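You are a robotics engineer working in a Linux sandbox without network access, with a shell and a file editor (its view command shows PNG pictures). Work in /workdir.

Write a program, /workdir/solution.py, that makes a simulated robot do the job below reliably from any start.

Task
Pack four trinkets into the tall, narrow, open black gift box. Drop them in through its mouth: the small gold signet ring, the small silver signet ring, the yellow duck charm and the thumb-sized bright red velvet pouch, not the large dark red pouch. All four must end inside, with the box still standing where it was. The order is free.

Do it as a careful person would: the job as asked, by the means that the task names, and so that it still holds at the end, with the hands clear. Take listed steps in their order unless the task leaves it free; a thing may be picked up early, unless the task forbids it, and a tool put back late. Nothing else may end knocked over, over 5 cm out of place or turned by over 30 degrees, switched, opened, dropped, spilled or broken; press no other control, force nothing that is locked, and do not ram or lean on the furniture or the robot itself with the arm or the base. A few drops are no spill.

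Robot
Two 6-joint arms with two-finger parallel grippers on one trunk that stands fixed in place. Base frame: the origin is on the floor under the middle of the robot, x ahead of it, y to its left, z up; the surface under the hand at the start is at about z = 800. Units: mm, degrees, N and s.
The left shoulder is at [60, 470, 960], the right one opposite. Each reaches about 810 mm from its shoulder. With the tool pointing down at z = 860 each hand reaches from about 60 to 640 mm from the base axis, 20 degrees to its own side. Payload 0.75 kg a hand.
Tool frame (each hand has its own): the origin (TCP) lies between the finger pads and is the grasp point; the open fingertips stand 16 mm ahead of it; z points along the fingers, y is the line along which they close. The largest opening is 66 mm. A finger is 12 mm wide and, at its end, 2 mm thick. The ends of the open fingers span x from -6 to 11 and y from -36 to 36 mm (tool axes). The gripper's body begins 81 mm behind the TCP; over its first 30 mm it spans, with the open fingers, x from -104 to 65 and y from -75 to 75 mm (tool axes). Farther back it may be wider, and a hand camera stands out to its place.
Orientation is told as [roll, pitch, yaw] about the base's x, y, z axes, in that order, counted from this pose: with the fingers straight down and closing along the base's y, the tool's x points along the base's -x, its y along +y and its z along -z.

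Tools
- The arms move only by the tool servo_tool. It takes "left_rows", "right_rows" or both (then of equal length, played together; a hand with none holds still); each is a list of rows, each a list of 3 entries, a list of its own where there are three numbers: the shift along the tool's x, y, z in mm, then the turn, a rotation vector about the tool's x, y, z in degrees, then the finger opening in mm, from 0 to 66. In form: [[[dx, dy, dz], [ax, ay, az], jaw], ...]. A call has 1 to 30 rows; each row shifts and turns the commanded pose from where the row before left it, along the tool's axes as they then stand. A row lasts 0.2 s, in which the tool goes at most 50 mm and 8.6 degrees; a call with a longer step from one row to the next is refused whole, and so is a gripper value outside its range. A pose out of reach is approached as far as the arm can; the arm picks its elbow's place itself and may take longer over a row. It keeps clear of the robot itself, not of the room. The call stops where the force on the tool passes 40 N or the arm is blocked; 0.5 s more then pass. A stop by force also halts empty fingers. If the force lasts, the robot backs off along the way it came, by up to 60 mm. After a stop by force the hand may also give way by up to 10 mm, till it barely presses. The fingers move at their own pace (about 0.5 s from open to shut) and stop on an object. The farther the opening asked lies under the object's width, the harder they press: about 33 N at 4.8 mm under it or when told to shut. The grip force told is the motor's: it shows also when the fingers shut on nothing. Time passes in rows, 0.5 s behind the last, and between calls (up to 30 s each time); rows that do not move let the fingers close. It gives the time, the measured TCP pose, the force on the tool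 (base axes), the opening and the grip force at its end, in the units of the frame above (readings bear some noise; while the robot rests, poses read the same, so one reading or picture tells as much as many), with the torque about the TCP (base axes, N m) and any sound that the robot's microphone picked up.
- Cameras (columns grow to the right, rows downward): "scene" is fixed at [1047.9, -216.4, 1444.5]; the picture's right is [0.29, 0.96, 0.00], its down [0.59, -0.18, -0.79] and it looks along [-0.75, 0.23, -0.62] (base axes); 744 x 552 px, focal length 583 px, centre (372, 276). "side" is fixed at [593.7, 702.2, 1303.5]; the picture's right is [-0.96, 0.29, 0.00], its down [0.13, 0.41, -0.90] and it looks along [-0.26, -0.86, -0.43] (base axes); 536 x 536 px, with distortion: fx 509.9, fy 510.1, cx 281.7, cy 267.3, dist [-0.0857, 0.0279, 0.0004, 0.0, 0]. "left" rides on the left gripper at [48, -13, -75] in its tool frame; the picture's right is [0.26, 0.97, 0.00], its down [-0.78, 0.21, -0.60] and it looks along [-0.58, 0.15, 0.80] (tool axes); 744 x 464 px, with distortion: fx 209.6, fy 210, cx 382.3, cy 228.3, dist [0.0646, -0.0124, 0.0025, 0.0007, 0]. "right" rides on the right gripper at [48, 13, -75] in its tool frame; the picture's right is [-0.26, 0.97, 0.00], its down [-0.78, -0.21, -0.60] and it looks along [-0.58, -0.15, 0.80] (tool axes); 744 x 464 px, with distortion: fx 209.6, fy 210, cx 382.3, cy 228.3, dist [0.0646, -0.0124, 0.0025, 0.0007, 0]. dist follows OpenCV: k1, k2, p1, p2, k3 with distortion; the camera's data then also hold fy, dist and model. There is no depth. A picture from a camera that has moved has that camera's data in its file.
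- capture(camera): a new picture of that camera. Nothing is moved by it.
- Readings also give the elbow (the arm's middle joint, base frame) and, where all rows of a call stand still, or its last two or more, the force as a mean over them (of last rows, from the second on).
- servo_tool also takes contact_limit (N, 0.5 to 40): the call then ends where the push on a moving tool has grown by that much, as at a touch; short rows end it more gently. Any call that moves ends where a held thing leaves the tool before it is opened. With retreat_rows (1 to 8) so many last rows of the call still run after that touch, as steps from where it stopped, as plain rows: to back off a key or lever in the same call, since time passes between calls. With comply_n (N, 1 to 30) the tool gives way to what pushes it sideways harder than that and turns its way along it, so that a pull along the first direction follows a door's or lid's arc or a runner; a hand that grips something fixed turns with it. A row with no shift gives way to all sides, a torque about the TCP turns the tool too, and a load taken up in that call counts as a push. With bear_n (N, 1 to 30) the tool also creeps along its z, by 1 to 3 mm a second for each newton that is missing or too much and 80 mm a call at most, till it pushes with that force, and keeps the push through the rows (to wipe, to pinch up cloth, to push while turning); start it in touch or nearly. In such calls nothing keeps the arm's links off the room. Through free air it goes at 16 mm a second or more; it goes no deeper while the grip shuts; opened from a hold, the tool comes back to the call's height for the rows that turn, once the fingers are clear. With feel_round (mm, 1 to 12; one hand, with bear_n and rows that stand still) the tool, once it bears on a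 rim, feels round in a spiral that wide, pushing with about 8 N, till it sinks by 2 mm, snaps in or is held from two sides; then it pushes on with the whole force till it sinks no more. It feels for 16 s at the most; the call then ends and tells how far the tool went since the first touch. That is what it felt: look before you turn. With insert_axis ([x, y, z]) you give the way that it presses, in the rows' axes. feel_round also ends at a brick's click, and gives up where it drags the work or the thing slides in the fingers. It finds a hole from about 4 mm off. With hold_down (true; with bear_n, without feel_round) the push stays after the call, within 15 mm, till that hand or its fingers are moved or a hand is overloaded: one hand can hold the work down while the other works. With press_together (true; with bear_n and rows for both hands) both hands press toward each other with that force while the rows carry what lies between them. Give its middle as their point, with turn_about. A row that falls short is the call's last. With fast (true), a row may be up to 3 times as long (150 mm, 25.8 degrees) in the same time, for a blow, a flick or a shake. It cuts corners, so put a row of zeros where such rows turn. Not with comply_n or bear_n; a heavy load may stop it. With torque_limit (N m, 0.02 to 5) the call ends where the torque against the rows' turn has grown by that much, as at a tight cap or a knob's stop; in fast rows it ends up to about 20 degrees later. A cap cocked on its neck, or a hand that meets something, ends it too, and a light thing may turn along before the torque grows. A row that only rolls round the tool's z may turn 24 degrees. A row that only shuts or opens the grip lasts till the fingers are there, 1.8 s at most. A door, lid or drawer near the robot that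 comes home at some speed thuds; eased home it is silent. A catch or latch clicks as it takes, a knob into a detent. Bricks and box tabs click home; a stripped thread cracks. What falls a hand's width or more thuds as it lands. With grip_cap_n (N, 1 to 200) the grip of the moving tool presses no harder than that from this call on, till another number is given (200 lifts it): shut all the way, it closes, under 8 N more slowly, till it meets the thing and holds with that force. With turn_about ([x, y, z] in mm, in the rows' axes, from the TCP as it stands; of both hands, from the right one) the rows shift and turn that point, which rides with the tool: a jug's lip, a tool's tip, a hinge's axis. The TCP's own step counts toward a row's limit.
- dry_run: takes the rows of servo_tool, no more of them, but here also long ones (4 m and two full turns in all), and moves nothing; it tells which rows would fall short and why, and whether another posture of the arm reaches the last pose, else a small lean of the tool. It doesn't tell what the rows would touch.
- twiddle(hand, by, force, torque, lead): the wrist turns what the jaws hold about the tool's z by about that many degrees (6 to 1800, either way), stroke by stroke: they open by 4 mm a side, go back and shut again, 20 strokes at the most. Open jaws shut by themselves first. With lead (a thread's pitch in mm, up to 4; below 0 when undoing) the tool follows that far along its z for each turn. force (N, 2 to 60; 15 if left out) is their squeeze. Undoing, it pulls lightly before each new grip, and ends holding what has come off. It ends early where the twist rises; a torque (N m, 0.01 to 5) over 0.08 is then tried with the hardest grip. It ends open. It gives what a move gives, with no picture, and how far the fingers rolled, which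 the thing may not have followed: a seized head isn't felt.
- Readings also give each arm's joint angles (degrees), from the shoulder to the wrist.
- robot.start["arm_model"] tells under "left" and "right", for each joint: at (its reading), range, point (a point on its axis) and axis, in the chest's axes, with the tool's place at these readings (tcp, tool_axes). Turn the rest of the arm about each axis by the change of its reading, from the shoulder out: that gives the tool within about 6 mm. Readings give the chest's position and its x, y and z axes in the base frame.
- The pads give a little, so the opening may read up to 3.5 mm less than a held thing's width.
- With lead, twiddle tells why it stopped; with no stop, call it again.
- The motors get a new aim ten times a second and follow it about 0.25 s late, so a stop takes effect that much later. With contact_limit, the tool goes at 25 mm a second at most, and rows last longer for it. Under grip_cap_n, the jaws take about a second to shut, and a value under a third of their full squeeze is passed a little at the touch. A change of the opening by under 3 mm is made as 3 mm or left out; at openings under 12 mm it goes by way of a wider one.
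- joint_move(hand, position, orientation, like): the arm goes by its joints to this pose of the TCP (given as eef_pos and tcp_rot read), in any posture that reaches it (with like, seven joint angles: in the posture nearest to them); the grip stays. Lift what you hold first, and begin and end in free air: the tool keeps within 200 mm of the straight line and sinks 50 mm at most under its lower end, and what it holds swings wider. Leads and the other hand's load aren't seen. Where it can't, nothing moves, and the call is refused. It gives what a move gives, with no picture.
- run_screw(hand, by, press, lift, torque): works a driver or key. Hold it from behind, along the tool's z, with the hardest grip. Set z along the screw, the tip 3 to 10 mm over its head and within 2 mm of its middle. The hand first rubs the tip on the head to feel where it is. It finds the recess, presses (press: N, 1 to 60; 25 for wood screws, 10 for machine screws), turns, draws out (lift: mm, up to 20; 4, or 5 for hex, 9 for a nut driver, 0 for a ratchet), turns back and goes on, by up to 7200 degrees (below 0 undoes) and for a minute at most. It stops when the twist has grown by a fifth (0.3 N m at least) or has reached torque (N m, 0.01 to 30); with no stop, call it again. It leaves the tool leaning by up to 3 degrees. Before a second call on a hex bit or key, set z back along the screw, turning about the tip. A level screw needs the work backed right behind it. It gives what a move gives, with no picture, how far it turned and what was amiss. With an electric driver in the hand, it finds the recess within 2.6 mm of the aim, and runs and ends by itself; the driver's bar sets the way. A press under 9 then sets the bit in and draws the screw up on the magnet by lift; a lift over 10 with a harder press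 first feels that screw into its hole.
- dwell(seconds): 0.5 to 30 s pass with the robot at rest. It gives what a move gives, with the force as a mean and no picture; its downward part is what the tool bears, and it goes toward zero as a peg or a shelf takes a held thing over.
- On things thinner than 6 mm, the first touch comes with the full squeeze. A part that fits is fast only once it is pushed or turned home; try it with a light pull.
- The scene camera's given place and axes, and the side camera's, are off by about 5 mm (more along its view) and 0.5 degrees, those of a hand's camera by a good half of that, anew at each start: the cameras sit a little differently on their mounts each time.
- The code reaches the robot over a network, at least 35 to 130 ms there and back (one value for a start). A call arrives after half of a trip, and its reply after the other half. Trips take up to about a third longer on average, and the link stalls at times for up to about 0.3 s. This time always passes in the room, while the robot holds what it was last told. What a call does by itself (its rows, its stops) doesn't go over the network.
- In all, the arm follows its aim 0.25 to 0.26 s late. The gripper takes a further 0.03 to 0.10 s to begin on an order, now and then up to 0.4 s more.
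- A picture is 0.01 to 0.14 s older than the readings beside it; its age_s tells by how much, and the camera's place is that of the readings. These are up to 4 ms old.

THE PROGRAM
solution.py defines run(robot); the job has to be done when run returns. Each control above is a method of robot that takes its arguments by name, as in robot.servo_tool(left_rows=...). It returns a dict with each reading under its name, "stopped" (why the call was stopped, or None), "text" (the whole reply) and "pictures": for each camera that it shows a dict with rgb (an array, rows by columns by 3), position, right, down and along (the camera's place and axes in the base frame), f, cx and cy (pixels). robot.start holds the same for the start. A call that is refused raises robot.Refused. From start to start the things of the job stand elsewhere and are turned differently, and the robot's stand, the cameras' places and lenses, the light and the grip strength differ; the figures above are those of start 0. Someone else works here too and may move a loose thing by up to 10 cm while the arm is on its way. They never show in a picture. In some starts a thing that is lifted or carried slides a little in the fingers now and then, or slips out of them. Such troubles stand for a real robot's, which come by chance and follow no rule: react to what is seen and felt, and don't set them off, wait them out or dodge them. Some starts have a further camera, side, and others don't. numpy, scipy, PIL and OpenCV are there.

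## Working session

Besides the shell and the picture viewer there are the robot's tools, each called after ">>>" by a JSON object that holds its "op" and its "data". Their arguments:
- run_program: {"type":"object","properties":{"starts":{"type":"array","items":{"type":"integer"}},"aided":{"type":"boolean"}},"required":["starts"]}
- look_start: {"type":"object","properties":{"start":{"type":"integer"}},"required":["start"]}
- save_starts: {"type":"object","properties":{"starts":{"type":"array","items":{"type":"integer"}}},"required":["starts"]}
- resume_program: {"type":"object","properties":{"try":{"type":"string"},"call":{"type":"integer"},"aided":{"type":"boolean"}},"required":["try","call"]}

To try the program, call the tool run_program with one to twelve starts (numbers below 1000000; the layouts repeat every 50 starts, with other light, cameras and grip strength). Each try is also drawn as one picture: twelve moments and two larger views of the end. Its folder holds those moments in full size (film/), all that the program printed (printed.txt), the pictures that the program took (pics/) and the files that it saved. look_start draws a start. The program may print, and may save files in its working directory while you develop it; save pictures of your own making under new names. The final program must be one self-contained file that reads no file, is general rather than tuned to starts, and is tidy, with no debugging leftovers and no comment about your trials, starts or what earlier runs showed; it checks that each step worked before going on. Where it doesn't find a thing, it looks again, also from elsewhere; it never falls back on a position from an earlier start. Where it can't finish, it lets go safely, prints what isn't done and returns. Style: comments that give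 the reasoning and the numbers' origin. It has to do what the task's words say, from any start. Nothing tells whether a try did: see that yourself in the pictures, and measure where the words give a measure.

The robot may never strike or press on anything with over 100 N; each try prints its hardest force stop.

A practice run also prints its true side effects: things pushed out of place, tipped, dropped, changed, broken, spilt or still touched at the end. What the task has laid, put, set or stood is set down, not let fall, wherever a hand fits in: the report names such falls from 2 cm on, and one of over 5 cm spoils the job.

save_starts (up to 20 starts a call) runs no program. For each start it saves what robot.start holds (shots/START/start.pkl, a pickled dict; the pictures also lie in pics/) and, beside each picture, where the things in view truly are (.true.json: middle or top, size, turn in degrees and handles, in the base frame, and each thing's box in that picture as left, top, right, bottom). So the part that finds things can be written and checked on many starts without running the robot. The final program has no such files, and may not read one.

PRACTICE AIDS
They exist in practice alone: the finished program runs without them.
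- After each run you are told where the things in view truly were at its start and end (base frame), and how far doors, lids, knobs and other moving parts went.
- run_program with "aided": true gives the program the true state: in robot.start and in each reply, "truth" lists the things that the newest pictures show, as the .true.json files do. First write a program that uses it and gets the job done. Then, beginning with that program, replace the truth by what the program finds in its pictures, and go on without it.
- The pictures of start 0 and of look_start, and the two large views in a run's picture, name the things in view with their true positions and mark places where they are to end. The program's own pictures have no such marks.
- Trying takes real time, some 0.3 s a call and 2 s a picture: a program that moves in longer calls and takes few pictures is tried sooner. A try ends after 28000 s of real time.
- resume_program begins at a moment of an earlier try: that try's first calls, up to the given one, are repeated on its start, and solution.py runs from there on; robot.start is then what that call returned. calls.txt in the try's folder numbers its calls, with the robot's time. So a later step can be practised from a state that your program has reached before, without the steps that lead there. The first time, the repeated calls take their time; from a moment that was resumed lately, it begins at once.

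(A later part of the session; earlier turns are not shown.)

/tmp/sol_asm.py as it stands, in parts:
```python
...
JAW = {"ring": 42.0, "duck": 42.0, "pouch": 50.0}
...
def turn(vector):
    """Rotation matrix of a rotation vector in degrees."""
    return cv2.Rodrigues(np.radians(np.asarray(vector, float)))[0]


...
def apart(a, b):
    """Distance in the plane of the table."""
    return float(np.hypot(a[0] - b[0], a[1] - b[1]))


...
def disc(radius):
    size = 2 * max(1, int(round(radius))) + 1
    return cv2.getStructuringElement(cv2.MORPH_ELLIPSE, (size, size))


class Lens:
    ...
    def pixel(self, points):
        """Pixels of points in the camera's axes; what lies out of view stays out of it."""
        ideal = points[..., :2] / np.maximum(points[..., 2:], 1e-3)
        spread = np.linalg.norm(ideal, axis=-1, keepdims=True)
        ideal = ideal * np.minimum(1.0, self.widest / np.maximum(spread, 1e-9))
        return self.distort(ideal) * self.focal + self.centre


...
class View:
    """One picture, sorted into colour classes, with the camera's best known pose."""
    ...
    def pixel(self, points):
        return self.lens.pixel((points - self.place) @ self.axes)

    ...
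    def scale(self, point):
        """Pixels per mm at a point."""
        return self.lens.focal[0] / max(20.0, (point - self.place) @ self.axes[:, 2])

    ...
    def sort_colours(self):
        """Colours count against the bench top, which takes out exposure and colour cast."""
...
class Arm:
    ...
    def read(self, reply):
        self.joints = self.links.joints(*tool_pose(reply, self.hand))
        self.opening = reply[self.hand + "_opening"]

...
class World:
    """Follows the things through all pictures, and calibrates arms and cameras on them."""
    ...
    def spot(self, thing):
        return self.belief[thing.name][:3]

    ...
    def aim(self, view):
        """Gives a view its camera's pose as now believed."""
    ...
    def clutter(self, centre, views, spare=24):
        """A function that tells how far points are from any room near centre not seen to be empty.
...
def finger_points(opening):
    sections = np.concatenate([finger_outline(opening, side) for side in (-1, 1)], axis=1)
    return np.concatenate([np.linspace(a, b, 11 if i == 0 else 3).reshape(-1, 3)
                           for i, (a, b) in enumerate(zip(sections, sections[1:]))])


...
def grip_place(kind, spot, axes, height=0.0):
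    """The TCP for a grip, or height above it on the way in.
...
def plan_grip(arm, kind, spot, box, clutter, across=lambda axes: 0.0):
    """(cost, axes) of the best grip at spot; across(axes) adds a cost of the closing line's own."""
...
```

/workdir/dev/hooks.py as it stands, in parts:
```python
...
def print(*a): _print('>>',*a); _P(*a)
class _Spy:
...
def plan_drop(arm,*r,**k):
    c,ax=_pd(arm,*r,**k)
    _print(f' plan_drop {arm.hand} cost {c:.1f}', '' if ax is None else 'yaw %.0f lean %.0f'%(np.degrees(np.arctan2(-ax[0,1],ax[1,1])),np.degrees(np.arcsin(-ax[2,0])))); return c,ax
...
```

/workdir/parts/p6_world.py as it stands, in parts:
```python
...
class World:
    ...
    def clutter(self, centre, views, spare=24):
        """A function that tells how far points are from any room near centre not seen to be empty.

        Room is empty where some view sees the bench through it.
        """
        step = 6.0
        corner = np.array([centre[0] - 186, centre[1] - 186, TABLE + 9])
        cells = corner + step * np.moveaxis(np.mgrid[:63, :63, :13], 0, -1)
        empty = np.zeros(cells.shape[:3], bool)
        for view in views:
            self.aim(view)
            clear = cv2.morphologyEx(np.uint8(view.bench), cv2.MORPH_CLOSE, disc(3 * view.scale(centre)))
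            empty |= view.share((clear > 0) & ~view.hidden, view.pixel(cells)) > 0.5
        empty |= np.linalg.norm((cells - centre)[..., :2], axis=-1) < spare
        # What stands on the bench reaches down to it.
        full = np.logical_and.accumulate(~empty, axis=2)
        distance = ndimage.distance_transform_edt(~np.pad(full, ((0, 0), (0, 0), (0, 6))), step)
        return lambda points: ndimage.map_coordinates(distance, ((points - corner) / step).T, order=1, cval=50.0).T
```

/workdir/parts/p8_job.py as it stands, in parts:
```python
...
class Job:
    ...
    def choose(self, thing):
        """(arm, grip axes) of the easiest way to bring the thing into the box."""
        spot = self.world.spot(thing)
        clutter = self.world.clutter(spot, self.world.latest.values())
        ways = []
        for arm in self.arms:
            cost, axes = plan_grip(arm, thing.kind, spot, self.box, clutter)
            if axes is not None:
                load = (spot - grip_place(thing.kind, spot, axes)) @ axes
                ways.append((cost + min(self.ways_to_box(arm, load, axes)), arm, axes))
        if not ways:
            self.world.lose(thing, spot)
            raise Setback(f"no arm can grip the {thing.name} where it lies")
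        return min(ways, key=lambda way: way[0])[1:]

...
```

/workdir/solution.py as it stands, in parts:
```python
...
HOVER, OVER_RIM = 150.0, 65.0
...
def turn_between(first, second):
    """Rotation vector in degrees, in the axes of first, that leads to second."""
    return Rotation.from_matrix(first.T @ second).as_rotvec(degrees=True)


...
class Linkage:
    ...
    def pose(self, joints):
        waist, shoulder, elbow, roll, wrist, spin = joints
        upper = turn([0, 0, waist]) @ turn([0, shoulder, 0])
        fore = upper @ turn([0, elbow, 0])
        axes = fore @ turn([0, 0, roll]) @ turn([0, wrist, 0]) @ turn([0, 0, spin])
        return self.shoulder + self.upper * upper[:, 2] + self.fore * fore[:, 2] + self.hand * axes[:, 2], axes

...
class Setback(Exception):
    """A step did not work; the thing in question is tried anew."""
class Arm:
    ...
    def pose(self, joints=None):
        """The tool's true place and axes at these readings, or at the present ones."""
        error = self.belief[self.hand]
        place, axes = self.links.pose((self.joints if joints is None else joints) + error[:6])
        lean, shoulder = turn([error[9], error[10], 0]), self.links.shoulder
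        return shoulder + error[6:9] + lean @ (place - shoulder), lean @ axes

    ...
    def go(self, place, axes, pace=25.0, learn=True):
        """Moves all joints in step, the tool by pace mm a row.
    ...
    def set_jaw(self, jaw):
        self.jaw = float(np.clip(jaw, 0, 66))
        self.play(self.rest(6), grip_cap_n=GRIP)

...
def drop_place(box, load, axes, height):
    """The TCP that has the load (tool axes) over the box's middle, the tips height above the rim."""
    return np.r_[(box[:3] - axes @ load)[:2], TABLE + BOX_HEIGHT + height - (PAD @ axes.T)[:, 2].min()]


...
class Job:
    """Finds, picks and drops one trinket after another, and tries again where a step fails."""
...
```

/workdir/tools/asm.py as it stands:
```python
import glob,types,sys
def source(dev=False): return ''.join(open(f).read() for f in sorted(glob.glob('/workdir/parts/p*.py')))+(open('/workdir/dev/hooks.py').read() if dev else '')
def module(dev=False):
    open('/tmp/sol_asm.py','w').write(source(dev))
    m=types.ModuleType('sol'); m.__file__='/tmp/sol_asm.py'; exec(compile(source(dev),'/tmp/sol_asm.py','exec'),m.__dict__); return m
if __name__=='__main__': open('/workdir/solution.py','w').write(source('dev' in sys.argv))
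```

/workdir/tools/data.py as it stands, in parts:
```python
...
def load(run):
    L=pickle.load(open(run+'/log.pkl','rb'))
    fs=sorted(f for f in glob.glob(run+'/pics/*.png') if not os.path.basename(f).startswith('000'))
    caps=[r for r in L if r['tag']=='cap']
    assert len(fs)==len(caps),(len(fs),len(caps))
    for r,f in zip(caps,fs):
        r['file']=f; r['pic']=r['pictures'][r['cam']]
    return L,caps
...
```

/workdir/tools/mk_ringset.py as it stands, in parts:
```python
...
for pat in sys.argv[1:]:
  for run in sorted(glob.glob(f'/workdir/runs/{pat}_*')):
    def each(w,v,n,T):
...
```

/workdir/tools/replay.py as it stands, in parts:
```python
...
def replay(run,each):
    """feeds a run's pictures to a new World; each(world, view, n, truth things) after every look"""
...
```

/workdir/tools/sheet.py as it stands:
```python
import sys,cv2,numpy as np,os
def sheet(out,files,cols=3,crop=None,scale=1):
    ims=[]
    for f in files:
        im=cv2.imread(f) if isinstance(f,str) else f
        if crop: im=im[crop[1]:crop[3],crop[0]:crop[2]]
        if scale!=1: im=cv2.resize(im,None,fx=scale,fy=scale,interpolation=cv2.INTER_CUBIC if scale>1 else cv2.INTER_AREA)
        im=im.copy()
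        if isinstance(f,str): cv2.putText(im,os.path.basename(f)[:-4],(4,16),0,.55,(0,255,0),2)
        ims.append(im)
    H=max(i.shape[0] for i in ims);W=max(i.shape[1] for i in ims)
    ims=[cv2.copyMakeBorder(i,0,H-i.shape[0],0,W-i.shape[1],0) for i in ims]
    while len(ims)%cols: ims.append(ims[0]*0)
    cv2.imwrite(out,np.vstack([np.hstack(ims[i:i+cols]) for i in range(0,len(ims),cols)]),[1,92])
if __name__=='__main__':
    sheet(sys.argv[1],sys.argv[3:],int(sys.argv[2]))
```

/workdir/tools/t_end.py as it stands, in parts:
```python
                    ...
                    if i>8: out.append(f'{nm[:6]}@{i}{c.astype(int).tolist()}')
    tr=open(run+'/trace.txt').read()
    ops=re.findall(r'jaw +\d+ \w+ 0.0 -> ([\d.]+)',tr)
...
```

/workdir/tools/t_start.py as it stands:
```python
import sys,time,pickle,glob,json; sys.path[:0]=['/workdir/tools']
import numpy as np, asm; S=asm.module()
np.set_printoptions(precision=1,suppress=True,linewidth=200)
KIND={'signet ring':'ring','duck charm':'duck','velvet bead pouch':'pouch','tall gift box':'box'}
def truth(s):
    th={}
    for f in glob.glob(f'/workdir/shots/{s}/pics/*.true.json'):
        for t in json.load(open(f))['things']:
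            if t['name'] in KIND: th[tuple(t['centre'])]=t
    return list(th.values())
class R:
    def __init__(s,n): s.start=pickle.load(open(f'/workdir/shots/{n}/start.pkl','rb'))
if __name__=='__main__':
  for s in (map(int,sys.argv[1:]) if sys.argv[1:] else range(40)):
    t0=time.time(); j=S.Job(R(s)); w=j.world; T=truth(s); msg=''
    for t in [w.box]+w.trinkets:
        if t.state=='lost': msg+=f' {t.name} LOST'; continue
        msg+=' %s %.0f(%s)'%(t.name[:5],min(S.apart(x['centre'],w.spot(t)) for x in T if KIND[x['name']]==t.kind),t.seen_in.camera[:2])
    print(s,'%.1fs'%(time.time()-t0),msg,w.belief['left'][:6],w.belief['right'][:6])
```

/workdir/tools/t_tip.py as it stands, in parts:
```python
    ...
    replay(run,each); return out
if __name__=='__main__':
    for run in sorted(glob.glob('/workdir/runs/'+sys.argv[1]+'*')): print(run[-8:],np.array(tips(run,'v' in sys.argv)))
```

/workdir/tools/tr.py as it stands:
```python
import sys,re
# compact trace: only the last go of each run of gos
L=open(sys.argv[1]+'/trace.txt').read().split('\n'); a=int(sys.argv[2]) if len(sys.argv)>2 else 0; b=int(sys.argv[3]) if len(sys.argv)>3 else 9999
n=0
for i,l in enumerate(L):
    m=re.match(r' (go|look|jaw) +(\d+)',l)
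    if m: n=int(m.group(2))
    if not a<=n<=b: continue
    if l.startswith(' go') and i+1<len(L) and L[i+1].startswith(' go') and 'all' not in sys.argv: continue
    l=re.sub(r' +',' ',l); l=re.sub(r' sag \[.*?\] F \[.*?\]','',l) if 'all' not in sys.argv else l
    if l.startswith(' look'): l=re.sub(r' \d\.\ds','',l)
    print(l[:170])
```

View /workdir/view/a.jpg

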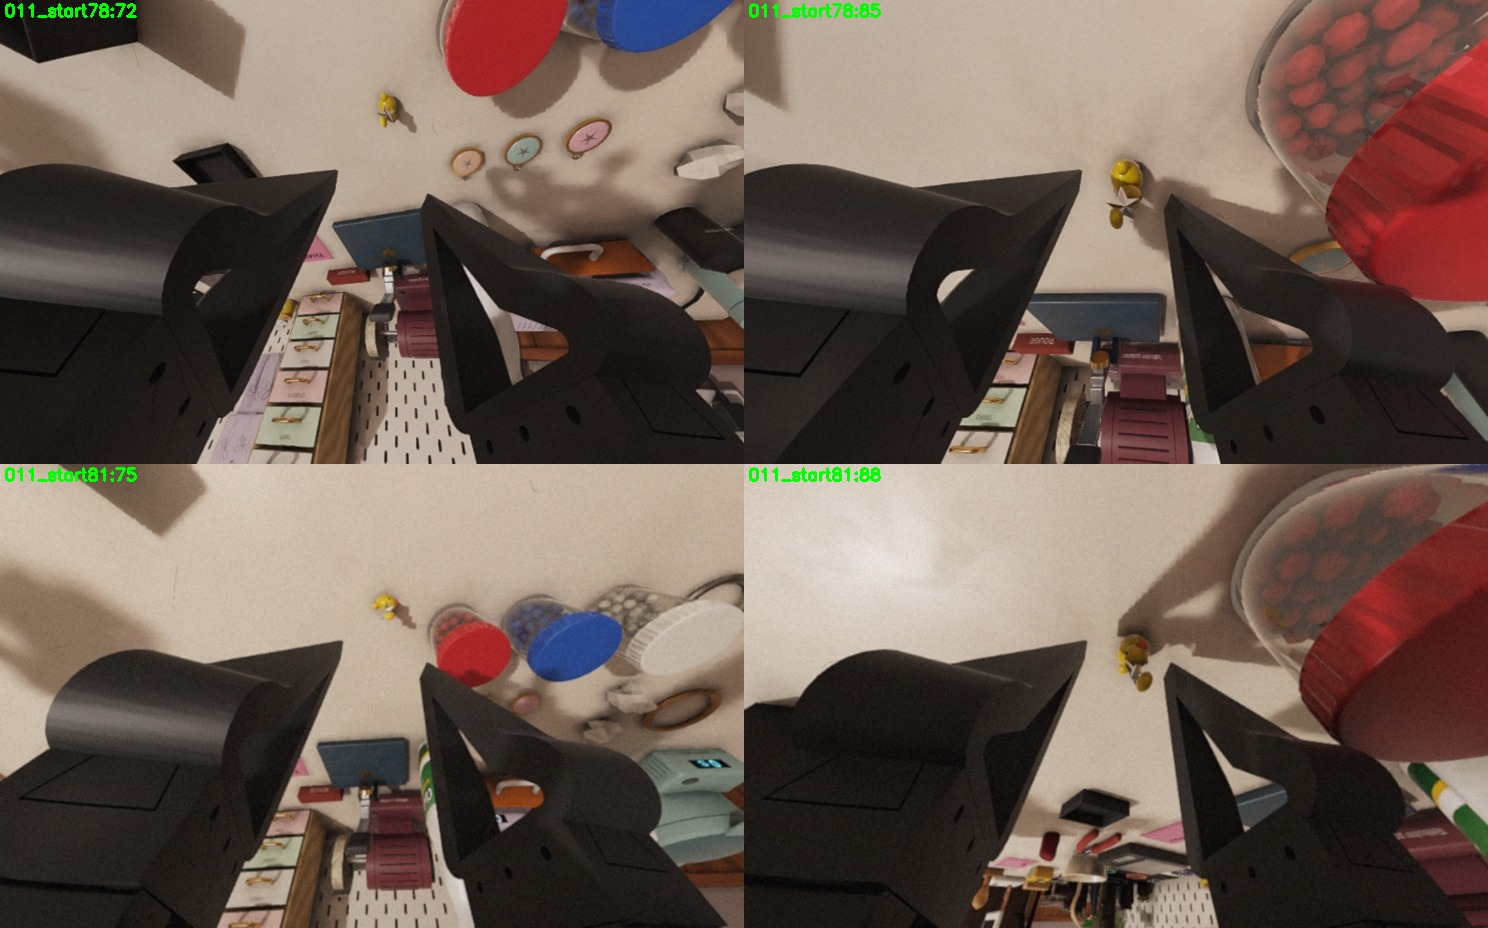

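```bash
cd /workdir; cat tools/replay.py; python3 - <<'E'
import pickle,numpy as np
st,L,EV=pickle.load(open('runs/011_start78/log.pkl','rb'))
seen={}
for n,k,e in [(0,0,st)]+L:
    for t in e.get('truth') or []:
        seen.setdefault((t['name'],tuple(np.round(np.array(t['centre'])/30))),t)
for k,t in seen.items():
    c=t['centre']
    if 100<c[0]<850 and abs(c[1])<480 and c[2]>795: print(t['name'],t['centre'],t.get('size'),t.get('turn'))
print(t)
E
```

```text
import sys; sys.path[:0]=['/workdir/tools']
from t_start import *
import cv2, pv
class Rb: pass
def replay(run,each):
    """feeds a run's pictures to a new World; each(world, view, n, truth things) after every look"""
    st,L,EV=pickle.load(open(run+'/log.pkl','rb')); F=pv.files(run); r=Rb(); r.start=st; w=S.World(r); known={}
    for e in EV:
        if e[0]!='look': continue
        _,n,cam,jaws,states,_t=e
        first=n==0 and cam not in w.latest
        if first: pic=st['pictures'][cam]; tr=st.get('truth')
        else: n+=1; pic=dict(L[n-1][2]['pictures'][cam]); pic['rgb']=cv2.imread(F[n])[...,::-1]; tr=L[n-1][2].get('truth')
        for h,(jaw,op) in jaws.items(): w.arms[h].jaw,w.arms[h].opening=jaw,op
        for t in w.trinkets:
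            s=states[t.name]
            if s in('held','packed'): t.state=s
            elif t.state in('held','packed'): t.state='lost'
        v=w.look(cam,pic); each(w,v,n,[t for t in tr or [] if t['name'] in KIND])
signet ring [380.0, 38.0, 803.0] [24.0, 22.0, 6.0] None
tall gift box [469.0, 33.0, 838.0] [60.0, 60.0, 75.0] None
signet ring [284.0, -136.0, 803.0] [24.0, 22.0, 6.0] None
duck charm [601.0, 217.0, 817.0] [19.0, 16.0, 34.0] None
velvet bead pouch [640.0, -119.0, 818.0] [27.0, 23.0, 37.0] None
red jar lid [565.0, 290.0, 867.0] [56.0, 55.0, 13.0] None
red bead jar [565.0, 290.0, 835.0] [52.0, 52.0, 70.0] None
blue jar lid [565.0, 365.0, 867.0] [56.0, 55.0, 13.0] None
blue bead jar [565.0, 365.0, 835.0] [52.0, 52.0, 70.0] None
tall gift box lid [630.0, 0.0, 808.0] [66.0, 66.0, 16.0] None
white jar lid [565.0, 440.0, 867.0] [56.0, 55.0, 13.0] None
white bead jar [565.0, 440.0, 835.0] [52.0, 52.0, 70.0] None
spray bottle trigger [753.0, 285.0, 1025.0] None None
resin pendant [680.0, 345.0, 803.0] [34.0, 34.0, 6.0] None
index card [565.0, -470.0, 801.0] [127.0, 76.0, 2.0] None
pliers [708.0, -172.0, 808.0] [173.0, 40.0, 16.0] None
signet ring [281.0, -134.0, 803.0] [24.0, 22.0, 6.0] None
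signet ring [297.0, -156.0, 803.0] [24.0, 22.0, 6.0] None
resin pendant [680.0, 290.0, 803.0] [34.0, 34.0, 6.0] None
index card [795.0, -10.0, 801.0] [127.0, 76.0, 2.0] None
signet ring [378.0, 42.0, 954.0] [24.0, 22.0, 6.0] None
signet ring [471.0, 33.0, 944.0] [24.0, 22.0, 6.0] None
embosser lever [824.0, 165.0, 880.0] None None
signet ring [470.0, 34.0, 908.0] [24.0, 22.0, 6.0] None
card embosser [805.0, 165.0, 821.0] [144.0, 130.0, 42.0] None
signet ring [469.0, 33.0, 881.0] [24.0, 22.0, 6.0] None
signet ring [472.0, 32.0, 807.0] [24.0, 22.0, 6.0] None
spray bottle [790.0, 285.0, 935.0] [111.0, 58.0, 270.0] None
resin pendant [680.0, 400.0, 803.0] [34.0, 34.0, 6.0] None
duck charm [589.0, 223.0, 965.0] [19.0, 16.0, 34.0] None
duck charm [470.0, 33.0, 958.0] [19.0, 16.0, 34.0] None
duck charm [470.0, 31.0, 930.0] [19.0, 16.0, 34.0] None
duck charm [469.0, 31.0, 903.0] [19.0, 16.0, 34.0] None
duck charm [488.0, 39.0, 808.0] [19.0, 16.0, 34.0] None
tare key [789.0, -220.0, 818.0] None None
bead dish [775.0, -300.0, 818.0] [100.0, 98.0, 36.0] None
bead scale [845.0, -180.0, 811.0] [125.0, 150.0, 22.0] None
velvet bead pouch [604.0, -137.0, 958.0] [27.0, 23.0, 37.0] None
velvet bead pouch [468.0, 32.0, 952.0] [27.0, 23.0, 37.0] None
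velvet bead pouch [468.0, 35.0, 930.0] [27.0, 23.0, 37.0] None
velvet bead pouch [469.0, 34.0, 915.0] [27.0, 23.0, 37.0] None
velvet bead pouch [463.0, 21.0, 826.0] [27.0, 23.0, 37.0] None
signet ring [309.0, -148.0, 953.0] [24.0, 22.0, 6.0] None
{'name': 'signet ring', 'centre': [309.0, -148.0, 953.0], 'size': [24.0, 22.0, 6.0], 'yaw': 52.0, 'tilt': 0, 'foot_top_z': [950.0, 956.0]}
```

```bash
cd /workdir; nproc; cat > tools/mk_clutter.py <<'E'
"""caches the views that each pick had at its hover picture, with the true things"""
import sys,re,os; sys.path[:0]=['/workdir/tools']
from replay import *
from multiprocessing import Pool
def one(run):
    out='/tmp/clut_'+os.path.basename(run)+'.pkl'
    if os.path.exists(out): return
    T=open(run+'/trace.txt').read().split('\n'); hov={}
    for i,l in enumerate(T[:-2]):
        if l.startswith(' look') and T[i+1].startswith(' plan_grip') and T[i+2].startswith(' go'):
            hov[int(l.split()[1])]=(T[i+1].split()[1],T[i+1].split()[2],np.array(re.findall(r'-?\d+\.?\d*',T[i+2].split(' to ')[1].split(']')[0]),float))
    st,L,EV=pickle.load(open(run+'/log.pkl','rb')); fixed={}
    for n,k,e in [(0,0,st)]+L:
        for t in e.get('truth') or []:
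            if t['name'] not in KIND and t.get('size'): fixed.setdefault((t['name'],tuple(np.round(np.array(t['centre'][:2])/40))),t)
    cases=[]; prev=[None]
    def each(w,v,n,tr):
        if n in hov and prev[0]:
            hand,kind,to=hov[n]; th=min([t for t in w.trinkets if t.kind==kind and t.state!='lost'],key=lambda t:S.apart(w.spot(t),to))
            vs=[w.aim(x) for x in prev[0]+[v]]
            cases.append(dict(n=n,hand=hand,kind=kind,spot=w.spot(th).copy(),box=w.belief['box'].copy(),err=w.belief[hand].copy(),
               views=[dict(camera=x.camera,rgb=np.uint8(np.clip(x.rgb-1,0,255)),hidden=np.packbits(x.hidden),place=x.place,axes=x.axes) for x in vs]))
        prev[0]=list(w.latest.values())
    replay(run,each)
    pickle.dump((run,{a:b for a,b in st.items()},list(fixed.values()),cases),open(out,'wb'))
if __name__=='__main__':
    with Pool(os.cpu_count()) as p: p.map(one,[r for pat in sys.argv[1:] for r in sorted(glob.glob(f'/workdir/runs/{pat}_*'))],1)
E
export OMP_NUM_THREADS=1 OPENBLAS_NUM_THREADS=1; time timeout 570 python3 tools/mk_clutter.py 011 010 009; ls /tmp/clut_* | wc -l
```

```text
2
33
real	4m56.560s
user	8m56.020s
sys	0m24.357s
```

```bash
cd /workdir; cat > tools/t_clutter.py <<'E'
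"""true clearance of the planned grips from the jars and other fixed things"""
import sys,glob,pickle,os; sys.path[:0]=['/workdir/tools']
import numpy as np, cv2, asm; S=asm.module()
np.set_printoptions(precision=1,suppress=True,linewidth=200)
class Rb: pass
def load(f):
    run,st,fixed,cases=pickle.load(open(f,'rb')); r=Rb(); r.start=st; w=S.World(r); w.aim=lambda v:v
    for c in cases:
        vs=[]
        for d in c['views']:
            v=S.View(d['camera'],w.lenses[d['camera']],d['rgb']); v.rgb=d['rgb'].astype(np.float32)+1; v.grey=v.rgb@np.float32([.2,.3,.5])
            v.hidden=np.unpackbits(d['hidden'])[:v.grey.size].reshape(v.grey.shape)>0; v.place,v.axes=d['place'],d['axes']; v.sort_colours(); vs.append(v)
        w.belief.mean[w.belief.where[c['hand']]]=c['err']
        yield os.path.basename(run),w,fixed,c,vs
def true_gap(fixed,P):
    best=(999,'')
    for t in fixed:
        c,s=np.array(t['centre']),np.array(t['size'])
        if c[2]<795: continue
        if 'jar' in t['name'] or 'pendant' in t['name'] or 'dish' in t['name']: d=np.maximum(np.hypot(*(P-c)[:,:2].T)-s[0]/2,0)
        else:
            l=abs((P-c)@S.turn([0,0,t['yaw']]))[:,:2]; d=np.linalg.norm(np.maximum(l-s[:2]/2,0),axis=1)
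        d=np.hypot(d,np.maximum(P[:,2]-c[2]-s[2]/2,0)).min()
        best=min(best,(d,t['name']))
    return best
if __name__=='__main__':
    gaps=[];costs=[]
    for f in sorted(glob.glob('/tmp/clut_*')):
        for run,w,fixed,c,vs in load(f):
            cl=w.clutter(c['spot'],vs); cost,ax=S.plan_grip(w.arms[c['hand']],c['kind'],c['spot'],c['box'],cl)
            hand=np.concatenate([S.finger_points(S.JAW[c['kind']]),S.BODY])
            P=np.concatenate([S.grip_place(c['kind'],c['spot'],ax,h)+hand@ax.T for h in (0,25,50,100)])
            g,name=true_gap(fixed,P); gaps.append(g); costs.append(cost)
            if g<20 or cost>4: print(run,c['n'],c['hand'],c['kind'],c['spot'][:2],'cost %.1f'%cost,'yaw %.0f lean %.0f'%(np.degrees(np.arctan2(-ax[0,1],ax[1,1])),np.degrees(np.arcsin(-ax[2,0]))),'believed %.0f true %.0f'%(cl(P).min(),g),name)
    print(len(gaps),np.percentile(gaps,[0,2,5,10,25]),np.percentile(costs,[50,75,90,100]))
E
time python3 tools/t_clutter.py
```

```text
009_start52 82 left duck [585.5 249.4] cost 0.1 yaw -20 lean 7 believed 41 true 5 red jar lid
009_start54 60 left duck [602.5 104.4] cost 1.2 yaw -30 lean 27 believed 50 true 10 red jar lid
009_start56 91 left duck [619.2 200.2] cost 0.6 yaw -30 lean 19 believed 41 true 0 red jar lid
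009_start57 85 left duck [568.2 144. ] cost 0.3 yaw -30 lean 11 believed 47 true 9 red jar lid
009_start59 86 left duck [572.8 102.1] cost 0.7 yaw -40 lean 19 believed 23 true 18 red jar lid
009_start61 124 right pouch [645.8 -59. ] cost 3.8 yaw 30 lean 43 believed 19 true 13 pliers
009_start61 188 right pouch [646.1 -59. ] cost 3.8 yaw 30 lean 43 believed 19 true 13 pliers
009_start62 82 left duck [503.  49.] cost 0.4 yaw -40 lean 15 believed 23 true 19 tall gift box lid
010_start61 123 right pouch [645.7 -59.4] cost 3.8 yaw 30 lean 43 believed 19 true 13 pliers
010_start63 137 right pouch [ 682.7 -199.2] cost 2.0 yaw 20 lean 35 believed 40 true 9 pliersTraceback (most recent call last):
  File "/workdir/tools/t_clutter.py", line 32, in <module>
    P=np.concatenate([S.grip_place(c['kind'],c['spot'],ax,h)+hand@ax.T for h in (0,25,50,100)])
                      ~~~~~~~~~~~~^^^^^^^^^^^^^^^^^^^^^^^^^^
  File "/tmp/sol_asm.py", line 854, in grip_place
    pad = PAD @ axes.T
                ^^^^^^
AttributeError: 'NoneType' object has no attribute 'T'

real	0m21.559s
user	0m20.158s
sys	0m1.024s
```

```bash
cd /workdir; cat > tools/t_clut2.py <<'E'
import sys; sys.path[:0]=['/workdir/tools']
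from t_clutter import *
from sheet import sheet
ims=[]
for a in sys.argv[1:]:
    run,n=a.split(':')
    for r,w,fixed,c,vs in load(f'/tmp/clut_{run}.pkl'):
        if c['n']!=int(n): continue
        jar=[t for t in fixed if t['name']=='red bead jar'][0]['centre']
        for v in vs:
            clear=cv2.morphologyEx(np.uint8(v.bench),cv2.MORPH_CLOSE,S.disc(3*v.scale(c['spot'])))
            im=np.uint8(v.rgb-1)[...,::-1].copy(); m=im.copy(); m[(clear>0)&~v.hidden]=m[(clear>0)&~v.hidden]//2+np.uint8([0,100,0])
            p=v.pixel(np.array(jar)); h=int(90*v.scale(np.array(jar))); M=np.float32([[190/h,0,190-p[0]*190/h],[0,190/h,155-p[1]*190/h]])
            ims.append(cv2.warpAffine(m,M,(380,310))); cv2.putText(ims[-1],a+v.camera,(4,16),0,.5,(255,0,0),2)
sheet('/workdir/view/a.jpg',ims,cols=5)
E
python3 tools/t_clut2.py 011_start78:72 011_start81:75 009_start56:91
```

```text
(no output)
```

View /workdir/view/a.jpg

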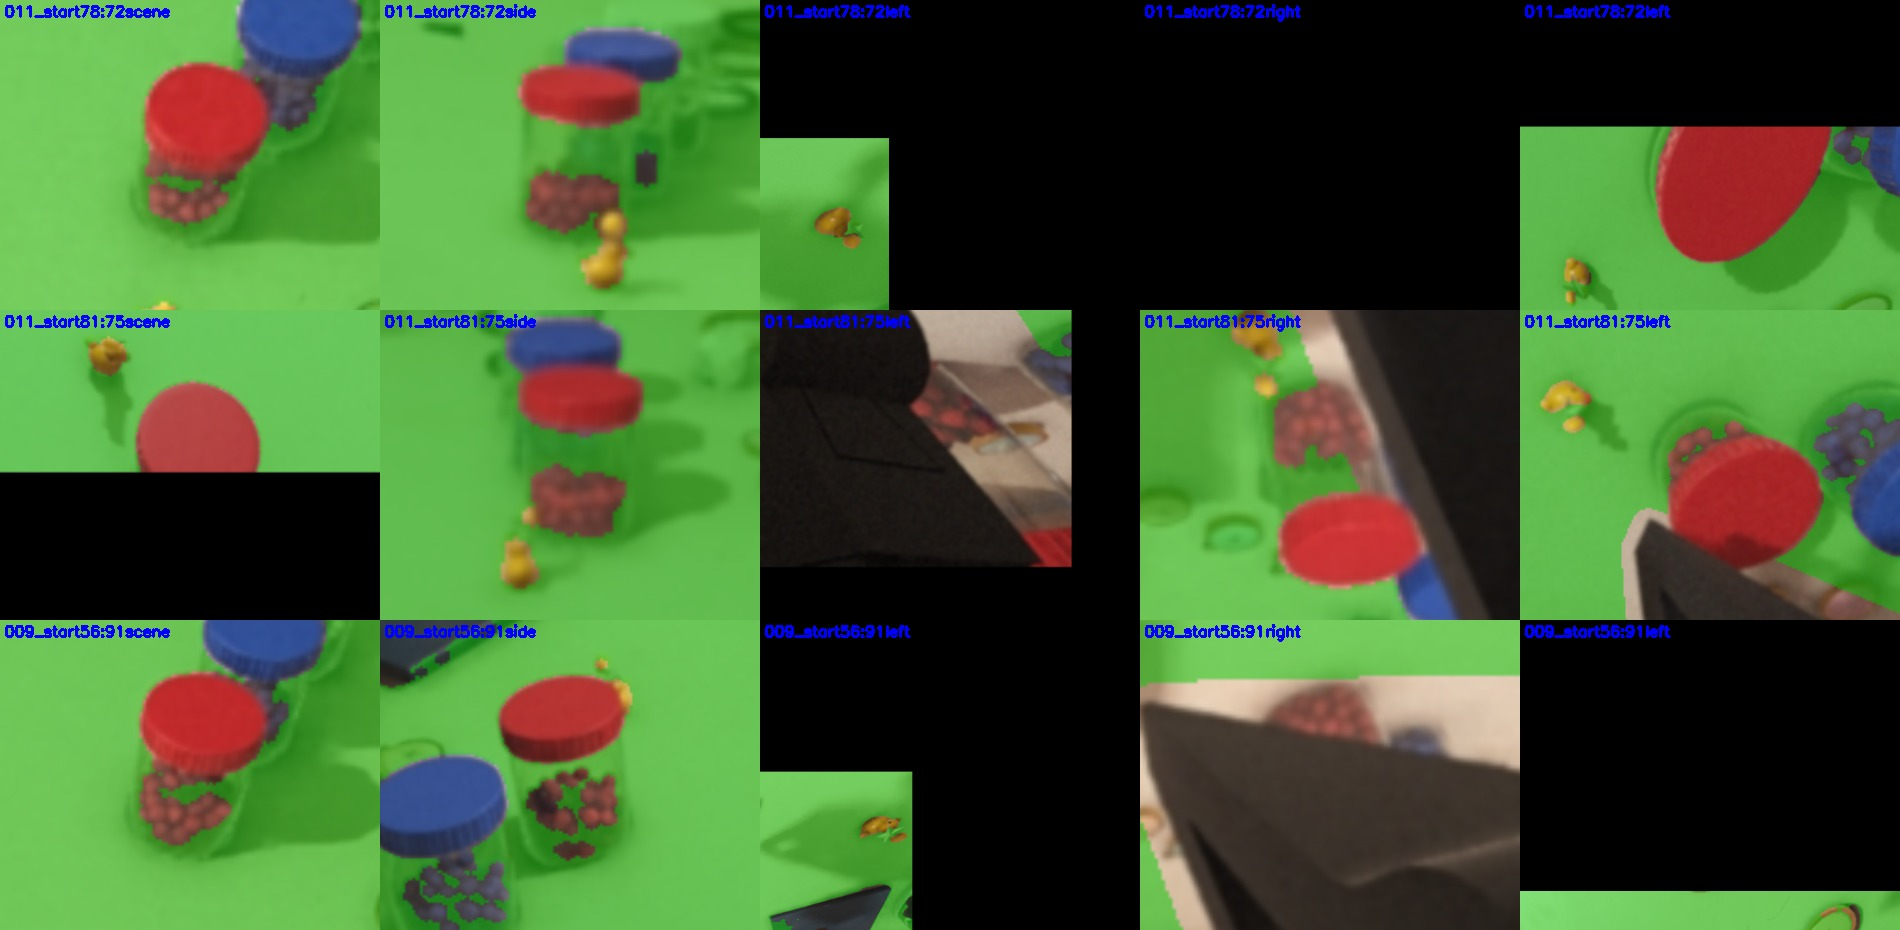

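```bash
cd /workdir; python3 - <<'E'
import sys; sys.path.insert(0,'tools'); from ed import sub
sub('tools/t_clutter.py',("            hand=np.concatenate","            if ax is None: print(run,c['n'],c['hand'],c['kind'],c['spot'],'NONE'); continue\n            hand=np.concatenate"))
sub('parts/p6_world.py',("""        # What stands on the bench reaches down to it.
        full = np.logical_and.accumulate(~empty, axis=2)
""","""        # A jar's glass is seen through, so the room under anything solid counts as taken too.
        full = np.logical_or.accumulate(~empty[..., ::-1], axis=2)[..., ::-1]
"""))
E
time python3 tools/t_clutter.py
```

```text
009_start50 86 left duck [613.4  49. ] cost 4.8 yaw -10 lean 39 believed 15 true 29 tall gift box lid
009_start52 82 left duck [585.5 249.4] cost 0.2 yaw 20 lean 7 believed 20 true 17 red jar lid
009_start54 24 left ring [493.7 -44.8] cost 9.3 yaw -80 lean 35 believed 7 true 70 tall gift box lid
009_start54 60 left duck [602.5 104.4] cost 1.6 yaw -40 lean 27 believed 17 true 16 red jar lid
009_start57 85 left duck [568.2 144. ] cost 0.7 yaw -20 lean 11 believed 17 true 18 red jar lid
009_start59 86 left duck [572.8 102.1] cost 0.8 yaw -40 lean 19 believed 19 true 18 red jar lid
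009_start61 124 right pouch [645.8 -59. ] cost 3.8 yaw 30 lean 43 believed 19 true 13 pliers
009_start61 188 right pouch [646.1 -59. ] cost 3.8 yaw 30 lean 43 believed 19 true 13 pliers
009_start62 82 left duck [503.  49.] cost 0.4 yaw -40 lean 15 believed 23 true 19 tall gift box lid
010_start61 123 right pouch [645.7 -59.4] cost 3.8 yaw 30 lean 43 believed 19 true 13 pliers
010_start63 137 right pouch [ 682.7 -199.2] cost 2.0 yaw 20 lean 35 believed 40 true 9 pliers
010_start64 62 right duck [548.   81.6 808.6] NONE
010_start65 82 left duck [586.3 105.9] cost 3.1 yaw -60 lean 23 believed 14 true 13 red jar lid
010_start66 86 left duck [559.9  14.6] cost 2.4 yaw -60 lean 35 believed 21 true 13 tall gift box lid
010_start68 123 right pouch [497.9  24.4] cost 12.5 yaw -80 lean -41 believed 7 true 11 tall gift box lid
011_start76 121 right pouch [645.4 -82.8] cost 5.4 yaw 40 lean 39 believed 12 true 7 pliers
011_start78 72 left duck [603.4 217.2] cost 7.6 yaw 130 lean -13 believed 8 true 13 red jar lid
011_start78 109 right pouch [ 641.2 -119.8] cost 11.3 yaw -10 lean 39 believed 8 true 21 pliers
011_start79 10 left ring [553.1 231.6] cost 0.1 yaw 10 lean 3 believed 21 true 19 red jar lid
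011_start81 75 left duck [535.5 173. ] cost 0.6 yaw 30 lean 11 believed 20 true 16 red jar lid
145 [ 6.9 12.3 13.  19.  37.5] [ 0.4  1.   3.1 12.5]
real	0m45.225s
user	0m43.864s
sys	0m1.396s
```

```bash
cd /workdir; cat > tools/t_clut3.py <<'E'
import sys; sys.path[:0]=['/workdir/tools']
from t_clutter import *
from sheet import sheet
ims=[]
for a in sys.argv[1:]:
    run,n=a.split(':')
    for r,w,fixed,c,vs in load(f'/tmp/clut_{run}.pkl'):
        if c['n']!=int(n): continue
        cl=w.clutter(c['spot'],vs); g=np.mgrid[-186:187,-186:187].transpose(1,2,0); H=np.zeros(g.shape[:2])
        for z in range(809,885,6):
            P=np.dstack([c['spot'][:2]+g,np.full(g.shape[:2],z)]); H[cl(P)<3]=z-800
        im=cv2.applyColorMap(np.uint8(H*3),cv2.COLORMAP_VIRIDIS).copy()
        def px(p): return tuple(np.int32((p[:2]-c['spot'][:2]+186)[::-1]).tolist())
        for t in fixed+[dict(name='box',centre=c['box'][:3],size=[60,60,75],yaw=c['box'][3])]:
            if t['centre'][2]<795: continue
            if 'jar' in t['name'] or 'pendant' in t['name']: cv2.circle(im,px(np.array(t['centre'])),int(t['size'][0]/2),(0,0,255))
            else: cv2.polylines(im,[np.int32([px(np.array(t['centre'])+S.turn([0,0,t['yaw']])@(np.array(t['size'])/2*k)) for k in ([1,1,0],[1,-1,0],[-1,-1,0],[-1,1,0])])],True,(0,0,255))
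        cv2.circle(im,(186,186),10,(255,255,255)); cv2.putText(im,a,(4,16),0,.5,(255,255,255),1); ims.append(im); print(a,c['spot'],c['box'])
sheet('/workdir/view/a.jpg',ims,cols=4)
E
python3 tools/t_clut3.py 009_start50:86 009_start54:24 010_start64:62 010_start68:123 011_start76:121 011_start78:72 011_start78:109 010_start63:137; python3 tools/tr.py runs/010_start64 58 66;  python3 tools/tr.py runs/010_start68 120 124
```

```text
009_start50:86 [613.4  49.  809.5] [404.6  30.  800.1  32.3]
009_start54:24 [493.7 -44.8 802.5] [ 414.2 -101.5  800.2   13.2]
010_start64:62 [548.   81.6 808.6] [ 496.7 -157.5  800.3   61. ]
010_start68:123 [497.9  24.4 817.3] [421.5  61.2 800.2  68.3]
011_start76:121 [645.4 -82.8 818.7] [437.6   0.7 800.2  57.2]
011_start78:72 [603.4 217.2 808.7] [471.1  33.1 800.1  37.3]
011_start78:109 [ 641.2 -119.8  818.5] [471.2  32.7 800.1  37.4]
010_start63:137 [ 682.7 -199.2  815.3] [423.1  98.8 800.2  61.4]
 jaw 58 right 30.0 -> 30.0 0.1 at [ 498.8 -155.3 889.2] t 90.6
 go 59 right to [ 499.7 -155.1 956. ] err [-0.7 0.2 -3.8] tip 136.2 q [36. 54. 34. -2. 95. -1.] op 30.0
 look 60 right box[ 497.1 -157.2]e4.1 first[387.8 -80.8]e3.7 pouch[ 543.1 -282.2]e3.6
 plan_grip left duck cost 0.6 yaw -40 lean 19 0.1s
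 plan_drop left cost inf 
 plan_drop right cost 0.1 yaw 40 lean 7
 plan_grip right duck cost 8.5 yaw 50 lean 51 0.1s
 plan_drop right cost 1.0 yaw 40 lean 19
 plan_drop left cost inf 
 go 61 right to [501. 25.5 966.7] err [ 1.9 -0.1 -0.7] tip 150.3 q [48. 47. 59. 2. 25. -2.] op 42.0
 look 62 right duck[548.1 81.7]e5.7
 plan_grip right duck cost 8.6 yaw 50 lean 51 0.1s
 go 66 right to [516.3 43.8 916.7] err [ 0.3 -0.7 2.3] tip 103.3 q [48. 55. 54. 4. 22. -4.] op 42.0
 go 122 right to [508.6 -35.5 974.6] err [ 0. -1.9 -22.1] tip 135.7 q [ 31. 60. 32. 43. 74. -73.] op 49.9
 look 123 right box[421.6 61.4]e3.5 pouch[497.9 24.5]e3.2
 plan_grip right pouch cost 7.2 yaw 100 lean 43 0.1s
```

View /workdir/view/a.jpg

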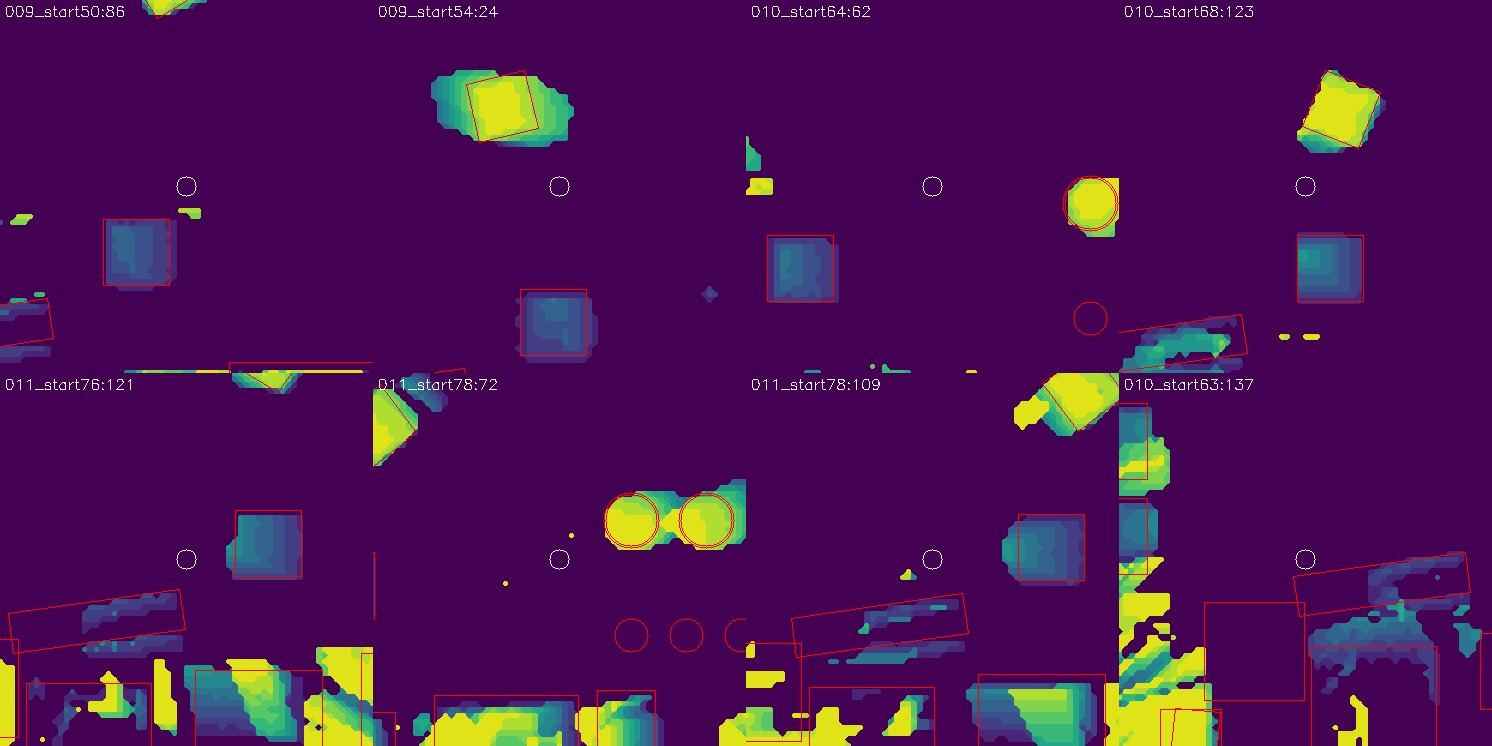

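```bash
cd /workdir; python3 - <<'E'
import sys; sys.path.insert(0,'tools'); from ed import sub
sub('parts/p6_world.py',("""        # A jar's glass is seen through, so the room under anything solid counts as taken too.
        full = np.logical_or.accumulate(~empty[..., ::-1], axis=2)[..., ::-1]
""","""        # A thing reaches down to the bench, or is at least 18 mm wide, like the lid over a jar's
        # clear glass, and then takes the room below it too. The rest are chance gaps between the views.
        wide = ndimage.binary_opening(~empty, np.ones((3, 3, 1)))
        full = np.logical_and.accumulate(~empty, axis=2) | np.logical_or.accumulate(wide[..., ::-1], axis=2)[..., ::-1]
"""))
E
time python3 tools/t_clutter.py
```

```text
009_start52 82 left duck [585.5 249.4] cost 0.2 yaw 20 lean 7 believed 20 true 17 red jar lid
009_start54 24 left ring [493.7 -44.8] cost 9.3 yaw -80 lean 35 believed 7 true 70 tall gift box lid
009_start54 60 left duck [602.5 104.4] cost 1.3 yaw -40 lean 27 believed 19 true 16 red jar lid
009_start56 91 left duck [619.2 200.2] cost 2.1 yaw 20 lean 23 believed 17 true 17 red jar lid
009_start57 85 left duck [568.2 144. ] cost 0.7 yaw -20 lean 11 believed 17 true 18 red jar lid
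009_start59 86 left duck [572.8 102.1] cost 0.8 yaw -40 lean 19 believed 19 true 18 red jar lid
009_start61 124 right pouch [645.8 -59. ] cost 3.8 yaw 30 lean 43 believed 19 true 13 pliers
009_start61 188 right pouch [646.1 -59. ] cost 3.8 yaw 30 lean 43 believed 19 true 13 pliers
009_start62 82 left duck [503.  49.] cost 0.4 yaw -40 lean 15 believed 23 true 19 tall gift box lid
010_start61 123 right pouch [645.7 -59.4] cost 3.8 yaw 30 lean 43 believed 19 true 13 pliers
010_start63 10 left ring [494.9 269. ] cost 0.1 yaw -10 lean 3 believed 19 true 19 red jar lid
010_start63 137 right pouch [ 682.7 -199.2] cost 2.0 yaw 20 lean 35 believed 40 true 9 pliers
010_start64 62 right duck [548.   81.6 808.6] NONE
010_start65 82 left duck [586.3 105.9] cost 2.6 yaw -60 lean 23 believed 15 true 13 red jar lid
010_start66 86 left duck [559.9  14.6] cost 2.4 yaw -60 lean 35 believed 21 true 13 tall gift box lid
010_start68 123 right pouch [497.9  24.4] cost 12.5 yaw -80 lean -41 believed 7 true 11 tall gift box lid
011_start76 121 right pouch [645.4 -82.8] cost 3.2 yaw 30 lean 39 believed 16 true 10 pliers
011_start78 72 left duck [603.4 217.2] cost 3.4 yaw 40 lean 35 believed 17 true 14 red jar lid
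011_start79 10 left ring [553.1 231.6] cost 0.1 yaw 10 lean 3 believed 26 true 19 red jar lid
011_start81 75 left duck [535.5 173. ] cost 0.6 yaw 30 lean 11 believed 20 true 16 red jar lid
145 [ 9.1 12.3 13.2 18.4 37.5] [ 0.4  0.9  2.  12.5]
real	0m47.166s
user	0m45.295s
sys	0m1.387s
```

```bash
cd /workdir; cat >> dev/hooks.py <<'E'
if 'noside' in _FAULTS:
    _init=_Spy.__init__
    def _init2(s,robot):
        _init(s,robot); s.start=dict(robot.start); s.start['pictures']={c:p for c,p in robot.start['pictures'].items() if c!='side'}
    _Spy.__init__=_init2
if 'relay' in _FAULTS:
    _deliver=Job.deliver; _ways=Job.ways_to_box; _RELAYED=set(); _NOW=[None]
    def _deliver2(j,t): _NOW[0]=t; _deliver(j,t)
    def _ways2(j,arm,load,gr):
        d,r=_ways(j,arm,load,gr); t=_NOW[0]
        if t.state=='held' and t.name not in _RELAYED and r<np.inf: _RELAYED.add(t.name); return np.inf,r
        return d,r
    Job.deliver,Job.ways_to_box=_deliver2,_ways2
if 'slip' in _FAULTS:
    _drop=Job.drop; _SLIPPED=set()
    def _drop2(j,t):
        if t.name not in _SLIPPED:
            _SLIPPED.add(t.name); a=t.arm; p,R=a.pose(); f=np.random.default_rng(int(abs(p[0])*1000)).uniform(0,1.0)
            ax=plan_drop(a,j.box,t.load,t.gripped)[1]; q=drop_place(j.box,t.load,ax,OVER_RIM)
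            a.go(p+f*(q-p),R@turn(f*turn_between(R,ax))); a.set_jaw(40); a.set_jaw(0)
            raise Setback(f'INJECTED slip of {t.name} {apart(a.pose()[0],j.box):.0f} from box')
        _drop(j,t)
    Job.drop=_drop2
E
python3 - <<'E'
import sys; sys.path.insert(0,'tools'); from ed import sub
sub('tools/asm.py',("+(open('/workdir/dev/hooks.py').read() if dev else '')","+(f'\\n_FAULTS={sys.argv[2:]!r}\\n'+open('/workdir/dev/hooks.py').read() if dev else '')"))
E
python3 tools/asm.py dev noside; python3 -c "import solution"; grep -n "_FAULTS=" solution.py; grep -h "plan_grip" runs/0{09,10,11}*/trace.txt | awk '{print $9}' | sort -n | uniq -c | tr '\n' ' '
```

```text
1215:_FAULTS=['noside']
      1 -41       2 -17       5 -13       6 -9     127 -1      82       11 3      22 7      21 11      33 15      23 19      16 23      26 27      11 31      15 35      11 39      21 43       2 47       3 51 
```

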